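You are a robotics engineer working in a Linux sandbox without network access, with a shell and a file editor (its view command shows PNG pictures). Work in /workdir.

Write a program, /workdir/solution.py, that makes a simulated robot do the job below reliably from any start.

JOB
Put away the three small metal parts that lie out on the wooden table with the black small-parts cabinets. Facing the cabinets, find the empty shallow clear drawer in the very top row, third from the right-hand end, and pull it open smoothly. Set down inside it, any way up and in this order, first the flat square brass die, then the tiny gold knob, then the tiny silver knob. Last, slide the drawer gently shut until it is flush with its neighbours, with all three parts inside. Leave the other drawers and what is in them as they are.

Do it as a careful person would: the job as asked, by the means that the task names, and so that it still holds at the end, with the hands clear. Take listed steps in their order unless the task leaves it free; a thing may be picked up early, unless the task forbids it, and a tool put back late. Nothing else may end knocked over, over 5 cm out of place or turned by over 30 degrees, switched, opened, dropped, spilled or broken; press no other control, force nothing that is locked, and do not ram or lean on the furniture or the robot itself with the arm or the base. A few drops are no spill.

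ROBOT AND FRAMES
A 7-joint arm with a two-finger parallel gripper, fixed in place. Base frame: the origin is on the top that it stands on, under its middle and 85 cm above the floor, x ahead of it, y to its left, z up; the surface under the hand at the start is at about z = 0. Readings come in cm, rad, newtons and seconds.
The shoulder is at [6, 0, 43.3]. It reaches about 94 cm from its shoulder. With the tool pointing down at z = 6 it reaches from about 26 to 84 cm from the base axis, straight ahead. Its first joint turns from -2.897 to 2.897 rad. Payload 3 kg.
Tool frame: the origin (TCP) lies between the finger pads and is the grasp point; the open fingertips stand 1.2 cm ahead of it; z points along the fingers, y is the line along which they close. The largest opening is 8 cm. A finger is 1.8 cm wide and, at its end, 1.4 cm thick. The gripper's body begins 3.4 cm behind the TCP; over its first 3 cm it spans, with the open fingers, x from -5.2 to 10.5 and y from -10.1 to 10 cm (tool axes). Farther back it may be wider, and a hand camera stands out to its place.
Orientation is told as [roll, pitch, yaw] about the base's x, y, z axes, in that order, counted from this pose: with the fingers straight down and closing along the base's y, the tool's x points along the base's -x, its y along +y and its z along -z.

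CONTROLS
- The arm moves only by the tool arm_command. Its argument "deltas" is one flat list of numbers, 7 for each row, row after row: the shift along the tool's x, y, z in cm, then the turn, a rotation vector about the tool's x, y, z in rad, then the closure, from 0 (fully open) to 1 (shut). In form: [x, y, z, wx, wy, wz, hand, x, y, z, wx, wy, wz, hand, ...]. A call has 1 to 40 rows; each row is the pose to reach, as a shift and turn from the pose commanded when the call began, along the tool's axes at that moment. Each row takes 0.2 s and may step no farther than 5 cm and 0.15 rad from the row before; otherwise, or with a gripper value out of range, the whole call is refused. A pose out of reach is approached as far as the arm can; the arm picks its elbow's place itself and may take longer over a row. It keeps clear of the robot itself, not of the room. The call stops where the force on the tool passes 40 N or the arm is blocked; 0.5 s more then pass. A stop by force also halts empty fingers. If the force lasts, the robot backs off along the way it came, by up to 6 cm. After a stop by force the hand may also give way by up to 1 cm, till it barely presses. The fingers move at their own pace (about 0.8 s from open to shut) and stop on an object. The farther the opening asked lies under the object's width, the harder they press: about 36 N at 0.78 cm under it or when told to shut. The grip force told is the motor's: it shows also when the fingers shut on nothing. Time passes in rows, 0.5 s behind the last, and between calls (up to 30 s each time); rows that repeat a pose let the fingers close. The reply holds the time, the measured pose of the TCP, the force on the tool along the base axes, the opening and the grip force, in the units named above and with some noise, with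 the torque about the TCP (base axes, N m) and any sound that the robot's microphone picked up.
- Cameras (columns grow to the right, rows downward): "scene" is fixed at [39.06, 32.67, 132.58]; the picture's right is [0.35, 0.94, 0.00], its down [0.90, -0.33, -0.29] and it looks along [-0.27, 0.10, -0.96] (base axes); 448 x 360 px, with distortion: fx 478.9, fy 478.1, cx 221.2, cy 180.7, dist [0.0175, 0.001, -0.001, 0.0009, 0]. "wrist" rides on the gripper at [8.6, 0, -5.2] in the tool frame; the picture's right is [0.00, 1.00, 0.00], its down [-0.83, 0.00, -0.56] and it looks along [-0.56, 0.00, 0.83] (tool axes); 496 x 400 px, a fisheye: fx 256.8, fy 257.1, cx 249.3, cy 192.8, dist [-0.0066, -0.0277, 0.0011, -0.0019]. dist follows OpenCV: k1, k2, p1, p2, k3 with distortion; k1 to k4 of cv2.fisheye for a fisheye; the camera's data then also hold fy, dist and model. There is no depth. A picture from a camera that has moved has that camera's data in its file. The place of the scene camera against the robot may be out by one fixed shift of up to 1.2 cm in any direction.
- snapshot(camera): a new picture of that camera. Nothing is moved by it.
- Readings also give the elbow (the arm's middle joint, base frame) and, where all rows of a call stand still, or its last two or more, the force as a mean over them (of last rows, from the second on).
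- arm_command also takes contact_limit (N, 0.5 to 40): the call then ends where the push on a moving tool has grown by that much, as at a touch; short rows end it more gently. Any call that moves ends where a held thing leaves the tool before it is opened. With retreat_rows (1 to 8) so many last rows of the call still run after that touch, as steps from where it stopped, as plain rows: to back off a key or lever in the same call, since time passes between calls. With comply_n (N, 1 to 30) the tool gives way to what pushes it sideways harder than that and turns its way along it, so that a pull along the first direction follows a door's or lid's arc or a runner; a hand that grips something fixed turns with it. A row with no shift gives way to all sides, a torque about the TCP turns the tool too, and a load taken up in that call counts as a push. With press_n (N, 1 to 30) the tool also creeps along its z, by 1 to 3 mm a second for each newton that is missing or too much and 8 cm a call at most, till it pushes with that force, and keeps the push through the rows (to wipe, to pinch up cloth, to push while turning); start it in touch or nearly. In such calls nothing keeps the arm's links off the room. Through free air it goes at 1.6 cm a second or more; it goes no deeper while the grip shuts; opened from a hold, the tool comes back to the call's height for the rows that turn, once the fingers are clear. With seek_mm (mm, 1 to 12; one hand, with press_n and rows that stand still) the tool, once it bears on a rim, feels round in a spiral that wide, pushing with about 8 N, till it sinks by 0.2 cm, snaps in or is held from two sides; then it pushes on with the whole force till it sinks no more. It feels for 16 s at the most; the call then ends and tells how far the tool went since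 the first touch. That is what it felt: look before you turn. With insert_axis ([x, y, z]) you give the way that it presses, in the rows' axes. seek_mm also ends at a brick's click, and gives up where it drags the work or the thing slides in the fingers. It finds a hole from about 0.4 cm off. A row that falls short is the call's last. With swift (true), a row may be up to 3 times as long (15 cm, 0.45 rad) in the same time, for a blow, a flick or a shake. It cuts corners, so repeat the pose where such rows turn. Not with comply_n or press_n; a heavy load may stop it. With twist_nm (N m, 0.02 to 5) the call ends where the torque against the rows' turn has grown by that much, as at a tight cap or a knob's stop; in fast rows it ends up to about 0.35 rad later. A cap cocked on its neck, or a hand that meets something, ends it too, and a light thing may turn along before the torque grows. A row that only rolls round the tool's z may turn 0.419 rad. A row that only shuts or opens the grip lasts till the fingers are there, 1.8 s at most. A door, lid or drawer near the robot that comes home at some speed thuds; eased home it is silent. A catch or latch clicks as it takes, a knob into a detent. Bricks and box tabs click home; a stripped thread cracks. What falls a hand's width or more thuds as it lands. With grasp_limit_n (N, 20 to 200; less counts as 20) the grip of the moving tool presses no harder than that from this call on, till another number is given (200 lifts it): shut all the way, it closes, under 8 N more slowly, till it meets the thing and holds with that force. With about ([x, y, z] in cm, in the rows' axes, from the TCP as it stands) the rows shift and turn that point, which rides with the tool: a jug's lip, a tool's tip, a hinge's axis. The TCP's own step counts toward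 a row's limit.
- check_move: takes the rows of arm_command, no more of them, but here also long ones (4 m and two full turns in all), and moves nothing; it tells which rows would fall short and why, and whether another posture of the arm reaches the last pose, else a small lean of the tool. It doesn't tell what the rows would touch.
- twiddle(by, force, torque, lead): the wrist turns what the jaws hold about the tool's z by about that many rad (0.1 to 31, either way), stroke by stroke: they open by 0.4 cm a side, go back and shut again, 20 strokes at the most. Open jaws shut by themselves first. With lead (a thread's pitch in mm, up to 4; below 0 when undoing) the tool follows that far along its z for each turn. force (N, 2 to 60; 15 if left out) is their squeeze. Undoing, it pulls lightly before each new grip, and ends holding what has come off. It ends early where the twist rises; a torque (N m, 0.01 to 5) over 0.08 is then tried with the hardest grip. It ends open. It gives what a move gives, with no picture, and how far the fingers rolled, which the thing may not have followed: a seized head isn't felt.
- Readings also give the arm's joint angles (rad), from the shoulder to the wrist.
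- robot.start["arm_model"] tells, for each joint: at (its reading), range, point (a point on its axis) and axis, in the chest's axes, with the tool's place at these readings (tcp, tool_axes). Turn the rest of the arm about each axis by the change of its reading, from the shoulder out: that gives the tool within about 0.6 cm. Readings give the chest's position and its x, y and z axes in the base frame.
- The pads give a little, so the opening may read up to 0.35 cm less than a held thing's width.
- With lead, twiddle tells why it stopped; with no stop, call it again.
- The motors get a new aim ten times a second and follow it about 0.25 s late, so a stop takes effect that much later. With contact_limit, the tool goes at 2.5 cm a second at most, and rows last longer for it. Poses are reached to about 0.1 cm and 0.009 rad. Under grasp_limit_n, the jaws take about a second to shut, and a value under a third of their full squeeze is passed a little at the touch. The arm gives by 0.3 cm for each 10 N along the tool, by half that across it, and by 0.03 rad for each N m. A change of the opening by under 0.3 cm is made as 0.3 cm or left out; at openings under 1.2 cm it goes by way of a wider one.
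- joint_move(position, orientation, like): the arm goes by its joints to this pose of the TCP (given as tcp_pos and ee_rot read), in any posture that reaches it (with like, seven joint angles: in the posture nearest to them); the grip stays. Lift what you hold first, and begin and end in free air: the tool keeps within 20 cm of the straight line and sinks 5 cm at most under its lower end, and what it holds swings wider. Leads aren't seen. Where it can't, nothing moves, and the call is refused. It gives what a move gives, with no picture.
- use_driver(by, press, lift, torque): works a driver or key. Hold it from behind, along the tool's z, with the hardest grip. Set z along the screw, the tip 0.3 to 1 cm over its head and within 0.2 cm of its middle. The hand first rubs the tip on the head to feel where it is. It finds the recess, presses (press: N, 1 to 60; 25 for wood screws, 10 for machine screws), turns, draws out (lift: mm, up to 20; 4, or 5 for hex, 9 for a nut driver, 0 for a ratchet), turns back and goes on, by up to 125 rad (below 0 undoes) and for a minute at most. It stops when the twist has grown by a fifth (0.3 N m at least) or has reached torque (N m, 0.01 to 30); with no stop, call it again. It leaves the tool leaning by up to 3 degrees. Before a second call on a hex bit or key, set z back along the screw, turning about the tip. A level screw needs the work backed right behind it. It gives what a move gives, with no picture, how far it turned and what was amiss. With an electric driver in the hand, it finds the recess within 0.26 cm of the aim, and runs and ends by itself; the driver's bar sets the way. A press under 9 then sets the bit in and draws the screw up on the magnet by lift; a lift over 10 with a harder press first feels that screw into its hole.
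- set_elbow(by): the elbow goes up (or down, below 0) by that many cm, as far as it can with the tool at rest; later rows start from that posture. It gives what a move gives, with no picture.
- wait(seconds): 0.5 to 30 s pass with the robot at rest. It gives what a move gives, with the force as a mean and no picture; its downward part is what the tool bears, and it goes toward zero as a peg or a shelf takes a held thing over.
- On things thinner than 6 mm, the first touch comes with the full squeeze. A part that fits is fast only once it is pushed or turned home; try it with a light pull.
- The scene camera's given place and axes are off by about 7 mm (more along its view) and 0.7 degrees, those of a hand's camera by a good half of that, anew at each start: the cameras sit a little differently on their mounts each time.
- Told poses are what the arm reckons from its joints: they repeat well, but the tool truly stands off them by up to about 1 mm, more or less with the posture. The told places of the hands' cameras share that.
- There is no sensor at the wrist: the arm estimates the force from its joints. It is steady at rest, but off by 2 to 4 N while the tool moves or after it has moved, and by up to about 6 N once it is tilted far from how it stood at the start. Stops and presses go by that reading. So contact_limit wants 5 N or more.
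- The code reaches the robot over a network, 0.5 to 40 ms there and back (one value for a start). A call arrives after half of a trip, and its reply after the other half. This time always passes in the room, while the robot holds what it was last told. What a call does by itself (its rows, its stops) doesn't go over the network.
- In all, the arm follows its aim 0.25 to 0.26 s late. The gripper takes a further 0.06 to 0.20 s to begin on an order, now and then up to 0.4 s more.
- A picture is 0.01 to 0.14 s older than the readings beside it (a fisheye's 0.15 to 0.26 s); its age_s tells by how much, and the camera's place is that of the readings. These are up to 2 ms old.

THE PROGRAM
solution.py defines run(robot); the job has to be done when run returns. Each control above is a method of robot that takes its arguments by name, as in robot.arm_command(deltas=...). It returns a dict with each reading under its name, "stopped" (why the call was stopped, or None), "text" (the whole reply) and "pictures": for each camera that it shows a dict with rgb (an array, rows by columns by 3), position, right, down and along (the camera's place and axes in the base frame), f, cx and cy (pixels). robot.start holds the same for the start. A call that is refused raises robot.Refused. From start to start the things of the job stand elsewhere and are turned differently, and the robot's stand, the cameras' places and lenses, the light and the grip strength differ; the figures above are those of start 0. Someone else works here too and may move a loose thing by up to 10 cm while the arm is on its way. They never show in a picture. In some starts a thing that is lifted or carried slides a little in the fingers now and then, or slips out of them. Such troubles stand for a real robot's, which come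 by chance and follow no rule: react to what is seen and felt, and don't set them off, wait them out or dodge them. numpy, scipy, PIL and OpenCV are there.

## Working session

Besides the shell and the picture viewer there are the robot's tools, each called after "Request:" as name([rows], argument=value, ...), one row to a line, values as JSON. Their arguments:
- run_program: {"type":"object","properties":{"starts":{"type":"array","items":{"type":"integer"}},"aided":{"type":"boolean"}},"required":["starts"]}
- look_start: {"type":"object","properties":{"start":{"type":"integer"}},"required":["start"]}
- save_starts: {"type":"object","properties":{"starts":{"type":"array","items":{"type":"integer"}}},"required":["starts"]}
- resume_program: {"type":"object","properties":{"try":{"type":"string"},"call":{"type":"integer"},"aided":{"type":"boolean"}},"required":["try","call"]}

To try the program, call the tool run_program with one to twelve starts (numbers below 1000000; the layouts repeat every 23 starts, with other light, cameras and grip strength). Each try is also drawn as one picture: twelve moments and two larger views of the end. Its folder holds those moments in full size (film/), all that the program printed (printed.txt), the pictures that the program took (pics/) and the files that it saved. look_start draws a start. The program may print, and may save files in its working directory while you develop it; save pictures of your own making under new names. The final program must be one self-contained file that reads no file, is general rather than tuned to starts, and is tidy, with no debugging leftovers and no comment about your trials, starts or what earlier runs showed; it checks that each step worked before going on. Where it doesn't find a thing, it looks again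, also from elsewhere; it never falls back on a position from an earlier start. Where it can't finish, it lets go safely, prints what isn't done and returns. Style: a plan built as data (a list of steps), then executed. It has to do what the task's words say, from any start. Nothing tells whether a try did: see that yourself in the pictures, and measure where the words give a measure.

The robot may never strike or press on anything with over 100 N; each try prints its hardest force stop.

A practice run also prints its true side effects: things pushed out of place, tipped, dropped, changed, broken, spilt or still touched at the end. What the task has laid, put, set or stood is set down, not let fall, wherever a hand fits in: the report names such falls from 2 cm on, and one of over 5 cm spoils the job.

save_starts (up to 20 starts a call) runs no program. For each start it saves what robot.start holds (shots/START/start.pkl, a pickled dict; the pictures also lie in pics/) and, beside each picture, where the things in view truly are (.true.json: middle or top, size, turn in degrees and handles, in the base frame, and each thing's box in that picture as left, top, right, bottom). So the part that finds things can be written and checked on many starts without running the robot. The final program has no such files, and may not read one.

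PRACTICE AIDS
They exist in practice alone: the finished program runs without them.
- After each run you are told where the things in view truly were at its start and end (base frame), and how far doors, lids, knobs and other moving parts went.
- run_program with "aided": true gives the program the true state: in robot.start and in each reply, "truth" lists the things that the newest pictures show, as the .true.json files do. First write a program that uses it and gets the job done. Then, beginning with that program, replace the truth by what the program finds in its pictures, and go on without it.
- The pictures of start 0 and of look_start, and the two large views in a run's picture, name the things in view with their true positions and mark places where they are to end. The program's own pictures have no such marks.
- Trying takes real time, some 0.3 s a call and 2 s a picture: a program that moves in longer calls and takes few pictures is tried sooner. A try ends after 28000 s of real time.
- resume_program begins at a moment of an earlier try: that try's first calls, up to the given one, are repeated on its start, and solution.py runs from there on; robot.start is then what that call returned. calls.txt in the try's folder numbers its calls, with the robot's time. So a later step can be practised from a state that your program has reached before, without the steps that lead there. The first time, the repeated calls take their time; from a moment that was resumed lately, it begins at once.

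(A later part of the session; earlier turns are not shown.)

```bash
cd /workdir && wc -l src/*.py && cat src/h_job.py
```

```text
  103 src/a_head.py
   92 src/b_arm.py
  245 src/c_plan.py
   92 src/d_cam.py
  118 src/e_cabinet.py
  246 src/f_parts.py
  156 src/g_grasp.py
  560 src/h_job.py
 1612 total


# ---------------------------------------------------------------- the job

# Places of the hand camera in the cabinet frame: eye, target, and what may be at the picture's top.
FRONT_VIEWS = [((14, -22, 55), (5, 0, 42), (UP, UP - RIGHT)),
               ((14, -24, 40), (4, 0, 34), (-RIGHT, RIGHT, UP - RIGHT))]
TABLE_VIEWS = [((12, -17, 38), (9, -7, 8), (-RIGHT, -RIGHT - INWARD, INWARD)),
               ((8, -27, 36), (6, -25, 0), (-INWARD, -INWARD - RIGHT, RIGHT - INWARD)),
               ((20, -32, 30), (11, -30, 0), (-RIGHT, -RIGHT - INWARD, INWARD - RIGHT))]
SPARE_VIEWS = [((14, -38, 34), (14, -32, 0), (INWARD, RIGHT, INWARD - RIGHT)),
               ((-6, -30, 30), (-14, -28, 0), (-RIGHT, INWARD, -INWARD)),
               ((-16, -16, 34), (-24, -12, 0), (-RIGHT, -INWARD, INWARD))]
STRADDLE = 6.8              # opening of the fingers round the drawer's tab
LANE = 19                   # how far from a part another can be in the way of a level hand
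FREE_DEPTH = 11.4           # how far out from the cabinet things pass behind the open drawer's front
DRAWER_SPOTS = {"die": 5.3, "gold": 10.5, "silver": 8.5}
NAMES = {"die": "brass die", "gold": "gold knob", "silver": "silver knob"}

# A part in the hand: the grasp and the TCP's height with which it rests on the table, its middle in
# the tool's axes, and from where to where it reaches along the tool's x.
Hold = collections.namedtuple("Hold", "part grasp height offset span")


class Job:
    def __init__(self, robot):
        self.robot = robot
        self.arm = Arm(robot)
        self.cabinet = None
        self.mount = np.zeros(6)
        self.shots = []         # hand pictures that show the drawers' fronts
        self.overviews = []     # views of the whole table
        self.seen = {}          # the parts on the table, as they were last seen
        self.clues = {}         # where to look first for a part that is not in `seen`
        self.mirages = {kind: [] for kind in NAMES}  # places where a part seemed to lie but did not
        self.handled = set()    # the parts that have been touched, and so may lie any way up
        self.least_gaps = {}    # for a part by the robot's stand, the room that the hand has been found to need
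        self.stowed = []
        self.held = None
        self.inspection = None  # the posture for looking into the drawer
        self.contents = None    # how the drawer's floor last looked from there

    # ----- looking

    def use_frame(self, cabinet):
        self.cabinet = self.arm.planner.cabinet = cabinet

    def look_from(self, eye, target, tops):
        """A hand picture and the posture that it was taken in, or None if the place is out of reach."""
        frame = self.cabinet
        options = [(0.4 * i, [viewpoint(frame.to_base(eye), frame.to_base(target), frame.axes @ top)], None)
                   for i, top in enumerate(tops)]
        if self.arm.take_up(options, self.arm.planner.margin):
            return self.arm.snapshot(), self.arm.q
        return None

    def table_view(self, shot, q):
        return TableView(Picture(shot, self.mount), q, self.cabinet)

    def refit(self):
        cabinet, mount, agreeing = locate_exactly(self.cabinet, self.shots, self.mount)
        print("refit", cabinet.pose, mount, agreeing)  # DEBUG
        if agreeing >= 40:
            self.use_frame(cabinet)
            self.mount = mount
        return agreeing >= 40

    def find_cabinets(self):
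        arm = self.arm
        views = [(Picture(self.robot.start["pictures"][camera]), arm.q) for camera in ("scene", "wrist")]
        for swing in (0.7, -1.4, None):
            cabinet, gain = locate_roughly(views)
            if gain > 0.15:
                break
            if swing is None:
                raise Trouble("the cabinets are not in sight")
            arm.glide(arm.position + 3 * UP, turn(swing * UP) @ arm.axes, contact_limit=10)
            views = [(Picture(arm.snapshot(camera)), arm.q) for camera in ("scene", "wrist")]
        arm.planner = Planner(cabinet, self.seen)
        self.use_frame(cabinet)
        arm.set_fingers(8)
        for place in FRONT_VIEWS:
            look = self.look_from(*place)
            if look:
                self.shots.append(look[0])
                views.append((Picture(look[0]), look[1]))
                self.use_frame(locate_roughly(views[1:])[0])
                arm.planner.margin = 2.5
        if not self.shots:
            raise Trouble("the cabinets' front cannot be looked at")

    def survey(self):
        """Look the table over; the same pictures fix the cabinets' place and the camera's mount."""
        looks = []
        for count, place in enumerate(TABLE_VIEWS + SPARE_VIEWS, 1):
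            look = self.look_from(*place)
            if look:
                looks.append(look)
                self.shots.append(look[0])
            if count >= len(TABLE_VIEWS) and looks and self.refit():
                break
        else:
            raise Trouble("the grid of drawers is not recognised")
        self.overviews = [self.table_view(*look) for look in looks]
        for kind in NAMES:
            self.record(self.seek(self.overviews, kind, 0.3))
        print("seen", self.seen)  # DEBUG

    def record(self, part):
        """Note where a part lies, and forget any other that was thought to lie there."""
        if part:
            for other in list(self.seen.values()):
                if apart(other, part) < 1.3:
                    del self.seen[other.kind]
            self.seen[part.kind] = part
        return part

    def seek(self, views, kind, least, earlier=None):
        """A part's pose in these views, away from the other parts that could be mistaken for it."""
        taken = [(part.centre, 3.3 if other == "die" else 2.6 if kind == "die" else 1.4)
                 for other, part in self.seen.items() if other not in (kind, "silver")]
        return spot(views, kind, least, taken, self.mirages[kind], kind in self.handled, earlier)

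    def peek(self, point, heading):
        """A place from which the hand camera sees a point under the stand's rim."""
        ahead = turn(np.radians(heading) * UP)[:, 0]
        eye, target = self.cabinet.to_local([point - 24 * ahead + 18.5 * UP, point - 13 * ahead])
        return eye, target, [ahead @ self.cabinet.axes]

    def lookouts(self, clue):
        """Places to seek a part from, beginning with a close look at the clue."""
        under_stand = [self.peek(np.array([x, y, 0]), heading)
                       for x, y, heading in ((9, 12, 180), (10, -5, 180), (2, -10, 90), (2, 17, 270))]
        places = TABLE_VIEWS[1:] + under_stand + SPARE_VIEWS + TABLE_VIEWS[:1]
        if clue is None:
            return places
        clue = clue * (1, 1, 0)
        depths = [PLATE[1, 0] - clue[0], clue[1] - PLATE[0, 1], PLATE[1, 1] - clue[1]]
        if min(depths) > -4:
            return [self.peek(clue, RIM_HEADINGS[np.argmin(depths)])] + places
        x, y, _ = target = self.cabinet.to_local(clue)
        return [((x, min(y, -14), 28), target, (-RIGHT, -INWARD, INWARD))] + places

    def locate(self, kind):
        """A part's pose on the table. One that has not been seen is sought from one place after another."""
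        if kind in self.seen:
            return self.seen[kind]
        if kind != "die" and not self.stowed:
            self.locate("die")  # or a corner of it might be taken for a knob
        self.arm.set_fingers(8)
        views = []
        for place in self.lookouts(self.clues.pop(kind, None)):
            look = self.look_from(*place)
            if look:
                views.append(self.table_view(*look))
                if self.record(self.seek(views[-1:], kind, 0.35)):
                    print("found", len(views), self.seen[kind])  # DEBUG
                    return self.seen[kind]
        if not views or not self.record(self.seek(views, kind, 0.15)):
            self.mirages[kind].clear()
            raise Trouble("the %s is nowhere in sight" % NAMES[kind])
        print("found faintly", self.seen[kind])  # DEBUG
        return self.seen[kind]

    def look_again(self, kind):
        self.clues[kind] = self.seen.pop(kind).centre
        return self.locate(kind)

    def look_closely(self, expected):
        """See how a part lies just before it is taken, and whether another has come to lie beside it.

        A part that shows again from elsewhere, but still not from here, is left for the fingers to find.
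        """
        view = self.table_view(self.arm.snapshot(), self.arm.q)
        self.clues[expected.kind] = self.seen.pop(expected.kind).centre
        others = list(self.seen.values())
        part = self.record(self.seek([view], expected.kind, 0.3, expected))
        if part is None:
            missed_before = doubts_about(expected, self.mirages[expected.kind])
            self.mirages[expected.kind].append(expected.centre)
            return self.record(expected) if missed_before else None
        for earlier in others:
            other = self.seek([view], earlier.kind, 0.45, earlier)
            if other and 1.3 < apart(other, part) < 10 and apart(other, earlier) < 12:
                print("beside", other)  # DEBUG
                self.record(other)
        return part

    def drawer_gained(self):
        """Look into the drawer, and tell whether it shows something that it did not show last time."""
        arm, before = self.arm, self.contents
        arm.set_fingers(max(arm.width, 4))
        if self.inspection is None or not arm.travel(self.inspection):
            ways = [((0, -4.9, 63.5), tool_axes(270, 0)), ((0, -4.9, 66), tool_axes(270, 15)),
                    ((4, -6, 64), tool_axes(180, 15))]
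            if not arm.take_up([(2 * i, self.cabinet.poses([way]), None) for i, way in enumerate(ways)]):
                raise Trouble("the drawer cannot be looked into")
            self.inspection = arm.q
        self.contents = drawer_floor(Picture(arm.snapshot(), self.mount), self.cabinet)
        print("changed", before is not None and changed_area(before, self.contents))  # DEBUG
        return before is not None and changed_area(before, self.contents) > 0.3

    # ----- the drawer

    def front_pose(self, pitch, out):
        """The fingertips astride the tab and touching the front of a drawer that stands `out` cm out."""
        angle = np.radians(pitch)
        reach = FINGER_TIP * np.cos(angle) + FINGER_HALF * np.sin(angle)
        height = TAB_HEIGHT + 0.6 * np.sin(angle)
        return self.cabinet.poses([((0, -reach - out, height), tool_axes(90, 90 - pitch))])[0]

    def face_drawer(self, begin, end):
        """Stand before the drawer's front so that it can be slid from `begin` to `end`. Gives the pitch."""
        options = []
        for pitch in (20, 30, 45, 55):
            (first, axes), (last, _) = self.front_pose(pitch, begin), self.front_pose(pitch, end)
            poses = [(p, axes) for p in (first - 6.5 * axes[:, 2], first, last, last - 6.5 * axes[:, 2])]
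            options.append((0.015 * abs(pitch - 20), poses, pitch))
        reached = self.arm.take_up(options)
        if not reached:
            raise Trouble("the drawer is out of reach")
        return reached[1]

    def feel_front(self, pitch):
        """Creep on until the drawer's front stops the fingertips. Gives how far out it stands."""
        arm = self.arm
        for _ in range(3):
            arm.glide(*self.front_pose(pitch, -0.7), speed=0.4, contact_limit=7)
            out = (self.front_pose(pitch, 0)[0] - arm.position) @ self.cabinet.axes[:, 1]
            print("feel", out, arm.stopped, arm.force)  # DEBUG
            if arm.stopped and out < 0.45:
                break
        return out

    def open_drawer(self):
        arm = self.arm
        if arm.planner.drawer_out:
            self.shut_drawer()
        arm.set_fingers(8)
        pitch = self.face_drawer(0, DRAWER_TRAVEL)
        self.shots.append(arm.snapshot())
        self.refit()
        arm.closure = 1 - STRADDLE / 8
        arm.glide(*self.front_pose(pitch, 2.4))
        if not arm.glide(*self.front_pose(pitch, 0.55), speed=2, contact_limit=8):
            raise Trouble("the fingers do not fit round the drawer's tab")
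        out = self.feel_front(pitch)
        if abs(out) > 0.6:
            raise Trouble("the drawer's front is not where it was seen")
        self.use_frame(self.cabinet.shifted(-out * INWARD))
        arm.glide(*self.front_pose(pitch, 0.2), speed=1)
        before = arm.position
        arm.set_fingers(0, grasp_limit_n=40)
        print("tab", arm.width, arm.force @ self.cabinet.axes, self.cabinet.to_local(arm.position))  # DEBUG
        if abs(arm.width - TAB_WIDTH) > 0.45:
            raise Trouble("the drawer's tab is not in the grip")
        # The grip has drawn the hand to the tab's true middle; the aim follows, so as not to pull askew.
        sideways = self.cabinet.axes[:, 0]
        arm.glide(arm.position + (arm.position - before) @ sideways * sideways)
        self.use_frame(self.cabinet.shifted(self.cabinet.to_local(arm.position) * RIGHT))
        arm.planner.drawer_out = True
        pulled = arm.glide(*self.front_pose(pitch, DRAWER_TRAVEL + 0.2), speed=3.5, eased=True)
        print("pulled", arm.width, arm.force @ self.cabinet.axes, self.cabinet.to_local(arm.position))  # DEBUG
        if not pulled or abs(arm.width - TAB_WIDTH) > 0.45:
            raise Trouble("the drawer did not come out")
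        arm.set_fingers(STRADDLE)
        arm.glide(arm.position - 6.5 * arm.axes[:, 2], eased=True)
        self.drawer_gained()

    def shut_drawer(self):
        arm = self.arm
        arm.set_fingers(STRADDLE)
        pitch = self.face_drawer(DRAWER_TRAVEL, 0)
        arm.glide(*self.front_pose(pitch, DRAWER_TRAVEL + 2.4))
        arm.glide(*self.front_pose(pitch, DRAWER_TRAVEL + 0.3), speed=2, contact_limit=10)
        if not arm.glide(*self.front_pose(pitch, 0.9), speed=3, eased=True) and arm.stopped:
            raise Trouble("the drawer is stuck")
        out = self.feel_front(pitch)
        arm.glide(*self.front_pose(pitch, max(out, 0) + 2.2), speed=3)
        arm.glide(arm.position - 7 * arm.axes[:, 2])
        if out > 0.2:
            raise Trouble("the drawer stands out by %.1f cm" % out)
        arm.planner.drawer_out = False

    # ----- taking parts up and setting them down

    def options_for(self, part, grasps, slack=0.0):
        others = [other for other in self.seen.values() if other.kind != part.kind]
        return grasp_options(part, grasps, self.cabinet, others, self.least_gaps.get(part.kind, LEAST_GAP) - slack)

    def allowed(self, part, grasp):
        """Whether the robot lets its hand as near to its stand as a grasp needs. If not, more room is asked for."""
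        poses = grasp_poses(part, grasp)
        gap = path_gap(poses, APPROACH_OPENING[part.kind], self.cabinet, [])
        print("allowed", gap, gap > 1.5 or self.arm.has_room(poses[1:]))  # DEBUG
        if gap > 1.5 or self.arm.has_room(poses[1:]):
            return True
        self.least_gaps[part.kind] = max(gap + 0.05, LEAST_GAP)
        return False

    def disturb(self, kind):
        self.handled.add(kind)
        self.least_gaps.pop(kind, None)

    def pick_up(self, kind, grasps_for):
        """Go to the part, look at it closely and lift it. Tells whether it is in the hand."""
        arm = self.arm
        arm.set_fingers(8)
        for _ in range(4):
            expected = self.seen[kind]
            reached = arm.take_up(self.options_for(expected, grasps_for(expected)))
            if not reached:
                return False
            part, grasp = self.look_closely(expected), reached[1]
            print("close", grasp, part)  # DEBUG
            if part is None:
                return False
            if abs(part.centre[2] - expected.centre[2]) > 0.1:
                continue
            twist = 0 if part.angle is None else (part.angle - expected.angle + 45) % 90 - 45
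            if kind == "die" or grasp.tilt < LOW_TILT:
                grasp = grasp._replace(heading=grasp.heading + twist)
            if (apart(part, expected) < 1.3 and abs(twist) < 12
                    and self.options_for(part, [(0, grasp)], 0.06) and self.allowed(part, grasp)):
                break
        else:
            return False
        sweep = part.centre * (1, 1, 0) + np.outer([-3.5, -2.9, 2.9, 3.5], tool_axes(grasp.heading, 0)[:, 1])
        look, passing, (position, axes) = grasp_poses(part, grasp, 0 if part.view.bare(sweep) else 0.25)
        self.clues[kind] = self.seen.pop(kind).centre
        self.disturb(kind)
        arm.closure = 1 - APPROACH_OPENING[kind] / 8
        arm.glide(*passing, eased=True)
        arm.glide(position, axes, speed=2, contact_limit=8)
        if np.linalg.norm(arm.position - position) < 0.3:
            arm.set_fingers(0, grasp_limit_n=200)
        print("grip", arm.width, arm.stopped, arm.position, position)  # DEBUG
        (low, high), width = HELD_WIDTH[kind], arm.width
        if low < width < high and arm.closure == 1:
            across = (np.vstack(solids(part, arm.position)) - arm.position) @ arm.axes[:, 0]
            self.held = Hold(part, grasp, arm.position[2], (part.centre - arm.position) @ arm.axes,
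                             np.array([across.min(), across.max()]))
        else:
            if width < 0.4:
                self.mirages[kind].append(part.centre)
            arm.set_fingers(APPROACH_OPENING[kind])
        arm.glide(*passing, speed=4, eased=True)
        arm.glide(*look, eased=True)
        print("lift", arm.width, arm.stopped)  # DEBUG
        if self.holding() and arm.width < width - 0.08:  # it is working its way out of the fingers
            self.put_on_table()
        return self.holding()

    def holding(self):
        """Whether the part that was taken is still in the hand."""
        if self.held and self.arm.dropped():
            print("dropped at", self.arm.position)  # DEBUG
            self.clues[self.held.part.kind] = self.arm.position
            self.held = None
        return self.held is not None

    def lower(self, position, axes):
        """Take the held part down until it bears on something. A touch high up is tried again."""
        arm = self.arm
        arm.glide(position + 2.5 * UP, axes, speed=2.5, contact_limit=7)
        for _ in range(2):
            if self.holding() and arm.position[2] > position[2] + 1.2:
                arm.glide(position, axes, speed=0.8, contact_limit=6)
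        print("lowered", arm.position - position, arm.width, arm.stopped)  # DEBUG

    def release(self, opening):
        self.arm.set_fingers(opening)
        self.held = None

    def in_a_lane(self, place):
        """Whether a thing at this place could be in the hand's way to a part near the robot's stand."""
        return any(np.linalg.norm(place - part.centre) < LANE and stand_distance(part.centre) < 8
                   for part in self.seen.values())

    def put_on_table(self):
        """Set the held part down on a free place in the open, the way that its hold tells."""
        arm, held = self.arm, self.held
        axes = tool_axes(0, held.grasp.tilt, held.grasp.skew)
        position = -axes @ held.offset * (1, 1, 0) + held.height * UP
        moves = [(position + lift * UP, axes) for lift in (6, 0)]
        places = self.cabinet.to_base(list(itertools.product(range(-40, 24, 4), range(-30, -15, 4), [0])))
        places = [place for place in places if 30 < np.linalg.norm(place) < 60
                  and all(np.linalg.norm(place - part.centre) > 9 for part in self.seen.values())
                  and all(view.bare(place + np.c_[4 * circle(8), np.zeros(8)]) for view in self.overviews)]
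        places.sort(key=lambda place: np.linalg.norm(place - arm.position) + 100 * self.in_a_lane(place))
        options = []
        for (rank, place), heading in itertools.product(enumerate(places[:12:2]), np.arange(8) * np.pi / 4):
            poses = Frame(*place[:2], heading).poses(moves)
            if path_gap(poses, 6, self.cabinet, self.seen.values()) > 1:
                twist = np.linalg.norm(rotvec_of(arm.axes.T @ poses[0][1]))
                options.append((0.4 * rank + 0.5 * twist, poses, place))
        reached = arm.take_up(options)
        if not self.holding():
            return
        if not reached:
            raise Trouble("there is no free place on the table for the %s" % NAMES[held.part.kind])
        (above, down), self.clues[held.part.kind] = reached
        self.lower(*down)
        self.release(APPROACH_OPENING[held.part.kind])
        arm.glide(*above, eased=True)

    def move_aside(self, kind, grasps_for):
        if self.pick_up(kind, grasps_for):
            self.put_on_table()

    # ----- parts under the robot's stand

    def make_rake(self):
        """Take the die so that it sticks out past the fingertips; for that it is first stood on its edge."""
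        for _ in range(10):
            upright = on_edge(self.locate("die"))
            if upright and self.pick_up("die", rake_grasps):
                self.held = self.held._replace(grasp=Grasp(0, 55), height=2.4)  # to be laid down flat again
                return True
            if not upright and self.pick_up("die", tipping_grasps):
                tilt = self.held.grasp.tilt - 90
                height = DIE_HALF + 0.05 - (tool_axes(0, tilt) @ self.held.offset)[2]
                self.held = self.held._replace(grasp=Grasp(0, tilt), height=height)
                self.put_on_table()
            elif "die" in self.seen and on_edge(self.seen["die"]) == upright:
                self.move_aside("die", usual_grasps)
        return False

    def rake_out(self, kind):
        arm, knob = self.arm, self.seen[kind]
        if not self.make_rake():
            return
        options = rake_options(knob, self.cabinet, [part for part in self.seen.values() if part.kind != kind])
        reached = arm.take_up(options)
        if reached and arm.glide(*reached[0][1]):
            strokes = (poses for _, poses, heading in options
                       if heading == reached[1] and arm.has_room([poses[2], poses[3], poses[7]]))
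            for pose, speed in zip(next(strokes, [])[2:], (2.5, 0.8, 1.5, 2, 2, 0.8, 2.5, 4)):
                arm.glide(*pose, speed=speed)
                print("  at", arm.position, pose[0], arm.force)  # DEBUG
                self.disturb(kind)
                if arm.stopped:
                    arm.glide(*reached[0][1])
                    break
            print("rake", knob.centre, knob.angle, options[0][1][3][0])  # DEBUG
            arm.glide(*reached[0][0])
        if self.holding():
            self.put_on_table()

    def within_reach(self, part):
        return bool(self.options_for(part, usual_grasps(part)))

    def bring_out(self, kind):
        """See to it that a part can be gripped from above: move it into the open, or its neighbours away."""
        pinches = shifts = strokes = 0
        while not (self.within_reach(self.locate(kind)) or self.within_reach(self.look_again(kind))):
            part = self.seen[kind]
            others = sorted((other for other in self.seen.values() if other is not part), key=lambda o: apart(o, part))
            neighbours = [other for other in others if apart(other, part) < LANE and self.within_reach(other)]
            grippable = grasp_options(part, usual_grasps(part) + low_grasps(part), self.cabinet, [],
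                                      self.least_gaps.get(kind, LEAST_GAP))
            rakeable = (strokes < 5 and kind != "die" and not self.stowed
                        and rake_options(part, self.cabinet, [other for other in others if other.kind != "die"]))
            if pinches < 3 and self.options_for(part, low_grasps(part)):
                pinches += 1
                self.move_aside(kind, low_grasps)
            elif shifts < 3 and neighbours and (grippable or not rakeable):
                shifts += 1
                self.move_aside(neighbours[0].kind, usual_grasps)
            elif rakeable:
                strokes += 1
                self.rake_out(kind)
            else:
                self.mirages[kind].append(self.seen.pop(kind).centre)
                raise Trouble("the %s lies out of the hand's reach" % NAMES[kind])

    # ----- into the drawer

    def drop_off_options(self):
        """Poses above and in the drawer. The die lies across it, and the fingers close along it."""
        kind, span = self.held.part.kind, self.held.span
        depth = DRAWER_SPOTS[kind]
        if kind == "die":
            ways = [(0, (0, -depth, 56.4), tool_axes(180, 0, -4)), (0.2, (0, -depth, 56.4), tool_axes(0, 0, 4))]
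        else:
            ways = [(cost, (0, -min(depth - out.mean(), FREE_DEPTH - max(*out, FINGER_HALF)), height),
                     tool_axes(heading, 0))
                    for cost, heading, height, out in ((0, 270, 55.8, span), (0.8, 90, 56.1, -span))]
        return [(cost, self.cabinet.poses([(place + 9 * UP, axes), (place, axes)]), None)
                for cost, place, axes in ways]

    def put_in_drawer(self):
        """Carry the held part to the drawer and set it down there."""
        arm = self.arm
        reached = arm.take_up(self.drop_off_options())
        print("carried", arm.width, arm.stopped)  # DEBUG
        if not self.holding():
            return
        if not reached:
            raise Trouble("there is no way to carry the %s to the drawer" % NAMES[self.held.part.kind])
        above, down = reached[0]
        self.lower(*down)
        if not self.holding() or arm.position[2] < down[0][2] + 1.9:
            self.release(max(arm.width + 0.7, 2.1))
        arm.glide(*above, eased=True)
        if self.holding():
            self.put_on_table()

    def put_away(self, kind):
        for _ in range(6):
            self.bring_out(kind)
            if self.pick_up(kind, usual_grasps):
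                self.put_in_drawer()
                if self.drawer_gained():
                    self.stowed.append(kind)
                    return
        raise Trouble("the %s could not be got into the drawer" % NAMES[kind])

    def let_go(self):
        """Leave the hand empty and clear of whatever it was at."""
        arm = self.arm
        try:
            if self.holding():
                self.put_on_table()
            elif arm.planner:
                arm.set_fingers(min(arm.width + 1.2, 8))
                arm.glide(arm.position - 6 * arm.axes[:, 2], contact_limit=10)
        except (Trouble, self.robot.Refused) as trouble:
            print("The hand could not be freed: %s." % trouble)


Step = collections.namedtuple("Step", "name action arguments tries")

PLAN = [
    Step("find the cabinets", Job.find_cabinets, (), 1),
    Step("look the table over", Job.survey, (), 2),
    Step("make sure that the gold knob is within reach", Job.bring_out, ("gold",), 2),
    Step("make sure that the silver knob is within reach", Job.bring_out, ("silver",), 2),
    Step("pull the drawer open", Job.open_drawer, (), 3),
    Step("put the brass die into the drawer", Job.put_away, ("die",), 2),
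    Step("put the gold knob into the drawer", Job.put_away, ("gold",), 2),
    Step("put the silver knob into the drawer", Job.put_away, ("silver",), 2),
    Step("slide the drawer shut", Job.shut_drawer, (), 3),
]


def run(robot):
    job = Job(robot)
    for done, step in enumerate(PLAN):
        for _ in range(step.tries):
            try:
                step.action(job, *step.arguments)
                break
            except (Trouble, robot.Refused) as trouble:
                print("Could not %s: %s." % (step.name, trouble))
                job.let_go()
        else:
            print("Not done: %s." % "; ".join(left.name for left in PLAN[done:]))
            return
    print("The three parts are in the drawer, and it is shut.")
```

```bash
cd /workdir && cat src/g_grasp.py
```

```text
# ---------------------------------------------------------------- grasps

FINGER_TIP, FINGER_HALF = 1.2, 0.9
LEAST_GAP = 0.3
APPROACH_OPENING = {"die": 6.2, "gold": 3.8, "silver": 3.8}
HELD_WIDTH = {"die": (3.5, 4.4), "gold": (0.8, 2.4), "silver": (0.8, 2.4)}
TIP_HEIGHT = {"die": 0.13, "gold": 0.25, "silver": 0.25}    # of the fingertips over the table
LOW_TILT = 51               # from this tilt on, the hand comes in level instead of from above
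RIM_HEADINGS = (180, 90, 270)
# The far end of the die when it is held as a rake, in the tool's axes; first the middle of its lower edge.
RAKE_LENGTH = 4.35
RAKE_END = np.array(list(itertools.product((-0.6, 0.6), (0, -2, 2), [RAKE_LENGTH])))

# `reach` is how far from the TCP the middle of a knob's ball, or of the die on its edge, is held.
Grasp = collections.namedtuple("Grasp", "heading tilt skew reach", defaults=(0, 0.5))


def shell(*sections):
    """Points on a solid that runs through rectangles given as (z, x from, x to, y from, y to)."""
    points = []
    for a, b in zip(sections, sections[1:]):
        for z, x0, x1, y0, y1 in np.linspace(a, b, int(abs(a[0] - b[0]) / 0.5) + 2):
            points += [(x, y, z) for x in (x0, x1) for y in np.linspace(y0, y1, int((y1 - y0) / 0.6) + 2)]
            points += [(x, y, z) for y in (y0, y1) for x in np.linspace(x0, x1, int((x1 - x0) / 0.6) + 2)]
    return np.array(points)


FINGER = shell((1.2, -0.9, 0.9, 0, 1.3), (-0.8, -0.9, 0.9, 0, 1.5), (-2.4, -1.05, 1.05, 0.5, 2.5),
               (-3.7, -1.05, 1.05, 0.5, 2.6))
HAND_BODY = np.vstack([
    shell((-3.6, -1.9, 1.9, -9.5, 9.4), (-4.5, -2.1, 2.1, -10.1, 10), (-8.5, -2.2, 2.2, -9.8, 9.3),
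          (-10.4, -3.0, 3.0, -9.6, 9.0)),
    shell((-4.5, -5.25, -2.8, -1.6, 1.6), (-8, -5.25, -2.8, -1.6, 1.6)),
    shell((0, -1.35, 1.35, -1.55, 1.35), (-2.6, -1.35, 1.35, -1.55, 1.35)) @ turn([0, 0.593, 0]) + HAND_CAMERA])


def finger_points(opening):
    finger = FINGER + (0, opening / 2, 0)
    return np.vstack([finger, finger * (1, -1, 1)])


def hand_gap(pose, opening, cabinet, others):
    """The least gap between the hand and the robot's stand, the cabinets or other parts."""
    points = np.vstack([HAND_BODY, finger_points(opening)]) @ pose[1].T + pose[0]
    gaps = [stand_distance(points), -cabinet.to_local(points)[:, 1] - 0.4]
    gaps += [np.linalg.norm(points - part.centre, axis=1) - (3.2 if part.kind == "die" else 1.5) for part in others]
    return min(gap.min() for gap in gaps)


def path_gap(poses, opening, cabinet, others):
    path = poses[:1] + [pose for leg in zip(poses, poses[1:]) for pose in poses_between(*leg, 3.0, 0.3)]
    return min(hand_gap(pose, opening, cabinet, others) for pose in path)


def grasp_poses(part, grasp, floor=0.0):
    """Tool poses to look at a part from, to pass, and to take it with the fingertips just above `floor`.

    Parts are taken near the fingertips, so that they reach down to the drawer's floor. Where the rim of the
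    robot's stand would hide the part from above, the hand comes in level.
    """
    axes = tool_axes(*grasp[:3])
    lean = np.sin(np.radians(grasp.tilt))
    ahead = turn(np.radians(grasp.heading) * UP)[:, 0]
    lowest = floor + max(TIP_HEIGHT[part.kind] - (finger_points(APPROACH_OPENING[part.kind]) @ axes[2]).min(),
                         0.15 - (HAND_BODY @ axes[2]).min())
    if on_edge(part):
        position = part.centre + grasp.reach * UP
    elif part.kind == "die":
        position = (part.centre - 2.0 * lean * ahead) * (1, 1, 0) + (lowest + 0.3 * (grasp.tilt < 10)) * UP
    else:
        position = part.centre - grasp.reach * axes[:, 2]
        position[2] = max(position[2], lowest)
    look = 2.5 * lean * UP - 7 * axes[:, 2]
    passing = 0.4 * look
    sight = np.linspace(part.centre, position + look + axes @ HAND_CAMERA, 20)
    if grasp.tilt >= LOW_TILT or grasp.tilt > 30 and box_distance(sight, *PLATE).min() < 1.5:
        look, passing = 4.5 * UP - 13 * ahead, 0.5 * UP - 4 * ahead
    return [(position + offset, axes) for offset in (look, passing, 0)]


def usual_grasps(part):
    """Grasps from above that suit setting the part down in the drawer, as (cost, grasp)."""
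    if on_edge(part):
        return [(0, Grasp(part.angle + side, tilt, 0, 1.5)) for side in (90, 270) for tilt in (25, 35)]
    inward = np.degrees(np.arctan2(-part.centre[1], 6 - part.centre[0]))
    headings = inward + np.arange(0, 360, 22.5) if part.angle is None else part.angle + np.arange(0, 360, 90)
    tilts = {33: 0, 20: 0.4, 45: 0.4, 0: 0.9} if part.kind == "die" else {0: 0, 18: 0.3, 33: 0.6, 48: 0.9}
    return [(cost + 0.2 * (1 - np.cos(np.radians(heading - inward))), Grasp(heading, tilt))
            for heading in headings for tilt, cost in tilts.items()]


def low_grasps(part):
    """Nearly level grasps, which reach under the rim of the robot's stand, as (cost, grasp)."""
    if part.kind == "die":
        return [(0, Grasp(part.angle + side, 55)) for side in range(0, 360, 90) if not on_edge(part)]
    grasps = itertools.product(RIM_HEADINGS, (LOW_TILT, 54, 56), (0, -10, 10, -15, 15), (0.5, 0.7, 0.9))
    return [(0, Grasp(*grasp)) for grasp in grasps]


def tipping_grasps(die):
    """Grasps of the flat die that lean far enough for it to be stood on its edge."""
    return [(0, Grasp(die.angle + side, 50)) for side in range(0, 360, 90) if not on_edge(die)]


def rake_grasps(die):
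    """Grasps by the top of the die on its edge."""
    return [(0, Grasp(die.angle + side, 0, 0, RAKE_LENGTH - DIE_HALF)) for side in (90, 270) if on_edge(die)]


def grasp_options(part, grasps, cabinet, others, least_gap):
    """Those of the (cost, grasp) for which the hand has room, as (cost, poses, grasp)."""
    options, opening = [], APPROACH_OPENING[part.kind]
    for cost, grasp in grasps:
        poses = grasp_poses(part, grasp)
        if part.kind != "die":
            across, _, ahead = (part.centre - poses[-1][0]) @ poses[-1][1]
            on_pad = min(FINGER_TIP - ahead, FINGER_HALF - abs(across))
            if on_pad < 0.1:
                continue
            cost += 4 * max(0.45 - on_pad, 0)
        if hand_gap(poses[-1], opening, cabinet, others) > least_gap:
            gap = path_gap(poses, opening, cabinet, others)
            if gap > least_gap:
                inside = -box_distance(cabinet.to_local(poses[0][0])[:2], TABLE[0, :2], TABLE[1, :2])
                options.append((cost + 0.5 * max(1.8 - gap, 0) + 0.1 * max(10 - inside, 0), poses, grasp))
    return options


def skimming(tilt):
    """The TCP's height and the tool's axes for a tilted hand that just clears the table."""
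    axes = tool_axes(0, tilt)
    return 0.15 - (HAND_BODY @ axes[2]).min(), axes


def rake_options(knob, cabinet, others):
    """Strokes that pass the die over a knob, lower its far edge and draw back, as (cost, poses, heading).

    The hand's tilt sets the height of that edge, which goes as far `past` the ball's middle as there is room
    for. A first short pull makes room for a second, deeper hook.
    """
    (high, level), (middle, leaning), (low, steep) = map(skimming, (80, 71 if knob.angle is None else 68, 67))
    options = []
    for heading, past, y in itertools.product(RIM_HEADINGS, np.arange(1.6, 0.15, -0.1), (0, -0.6, 0.6, -1.2, 1.2)):
        x = past - leaning[0] @ RAKE_END[0]
        again = x - max(past - 0.4, 0.4)
        poses = Frame(*knob.centre[:2], np.radians(heading)).poses([
            ((-17, 0, 8.5), level), ((-9, 0, high + 0.3), level),
            ((x - 0.15, y, high), level), ((x, y, middle), leaning), ((x - 2, y, middle), leaning),
            ((x - 2, y, high), level), ((again - 0.15, y, high), level), ((again, y, low), steep),
            ((x - 11, y, low), steep), ((x - 11, y, high + 0.5), level)])
        end_gap = min(stand_distance(RAKE_END @ axes.T + position).min() for position, axes in poses[2:4])
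        if min(end_gap, hand_gap(poses[3], 4, cabinet, others)) > 0.25 and path_gap(poses, 4, cabinet, others) > 0.25:
            options.append((0.3 * abs(y) - 3 * past, poses, heading))
    return sorted(options, key=lambda option: option[0])
```

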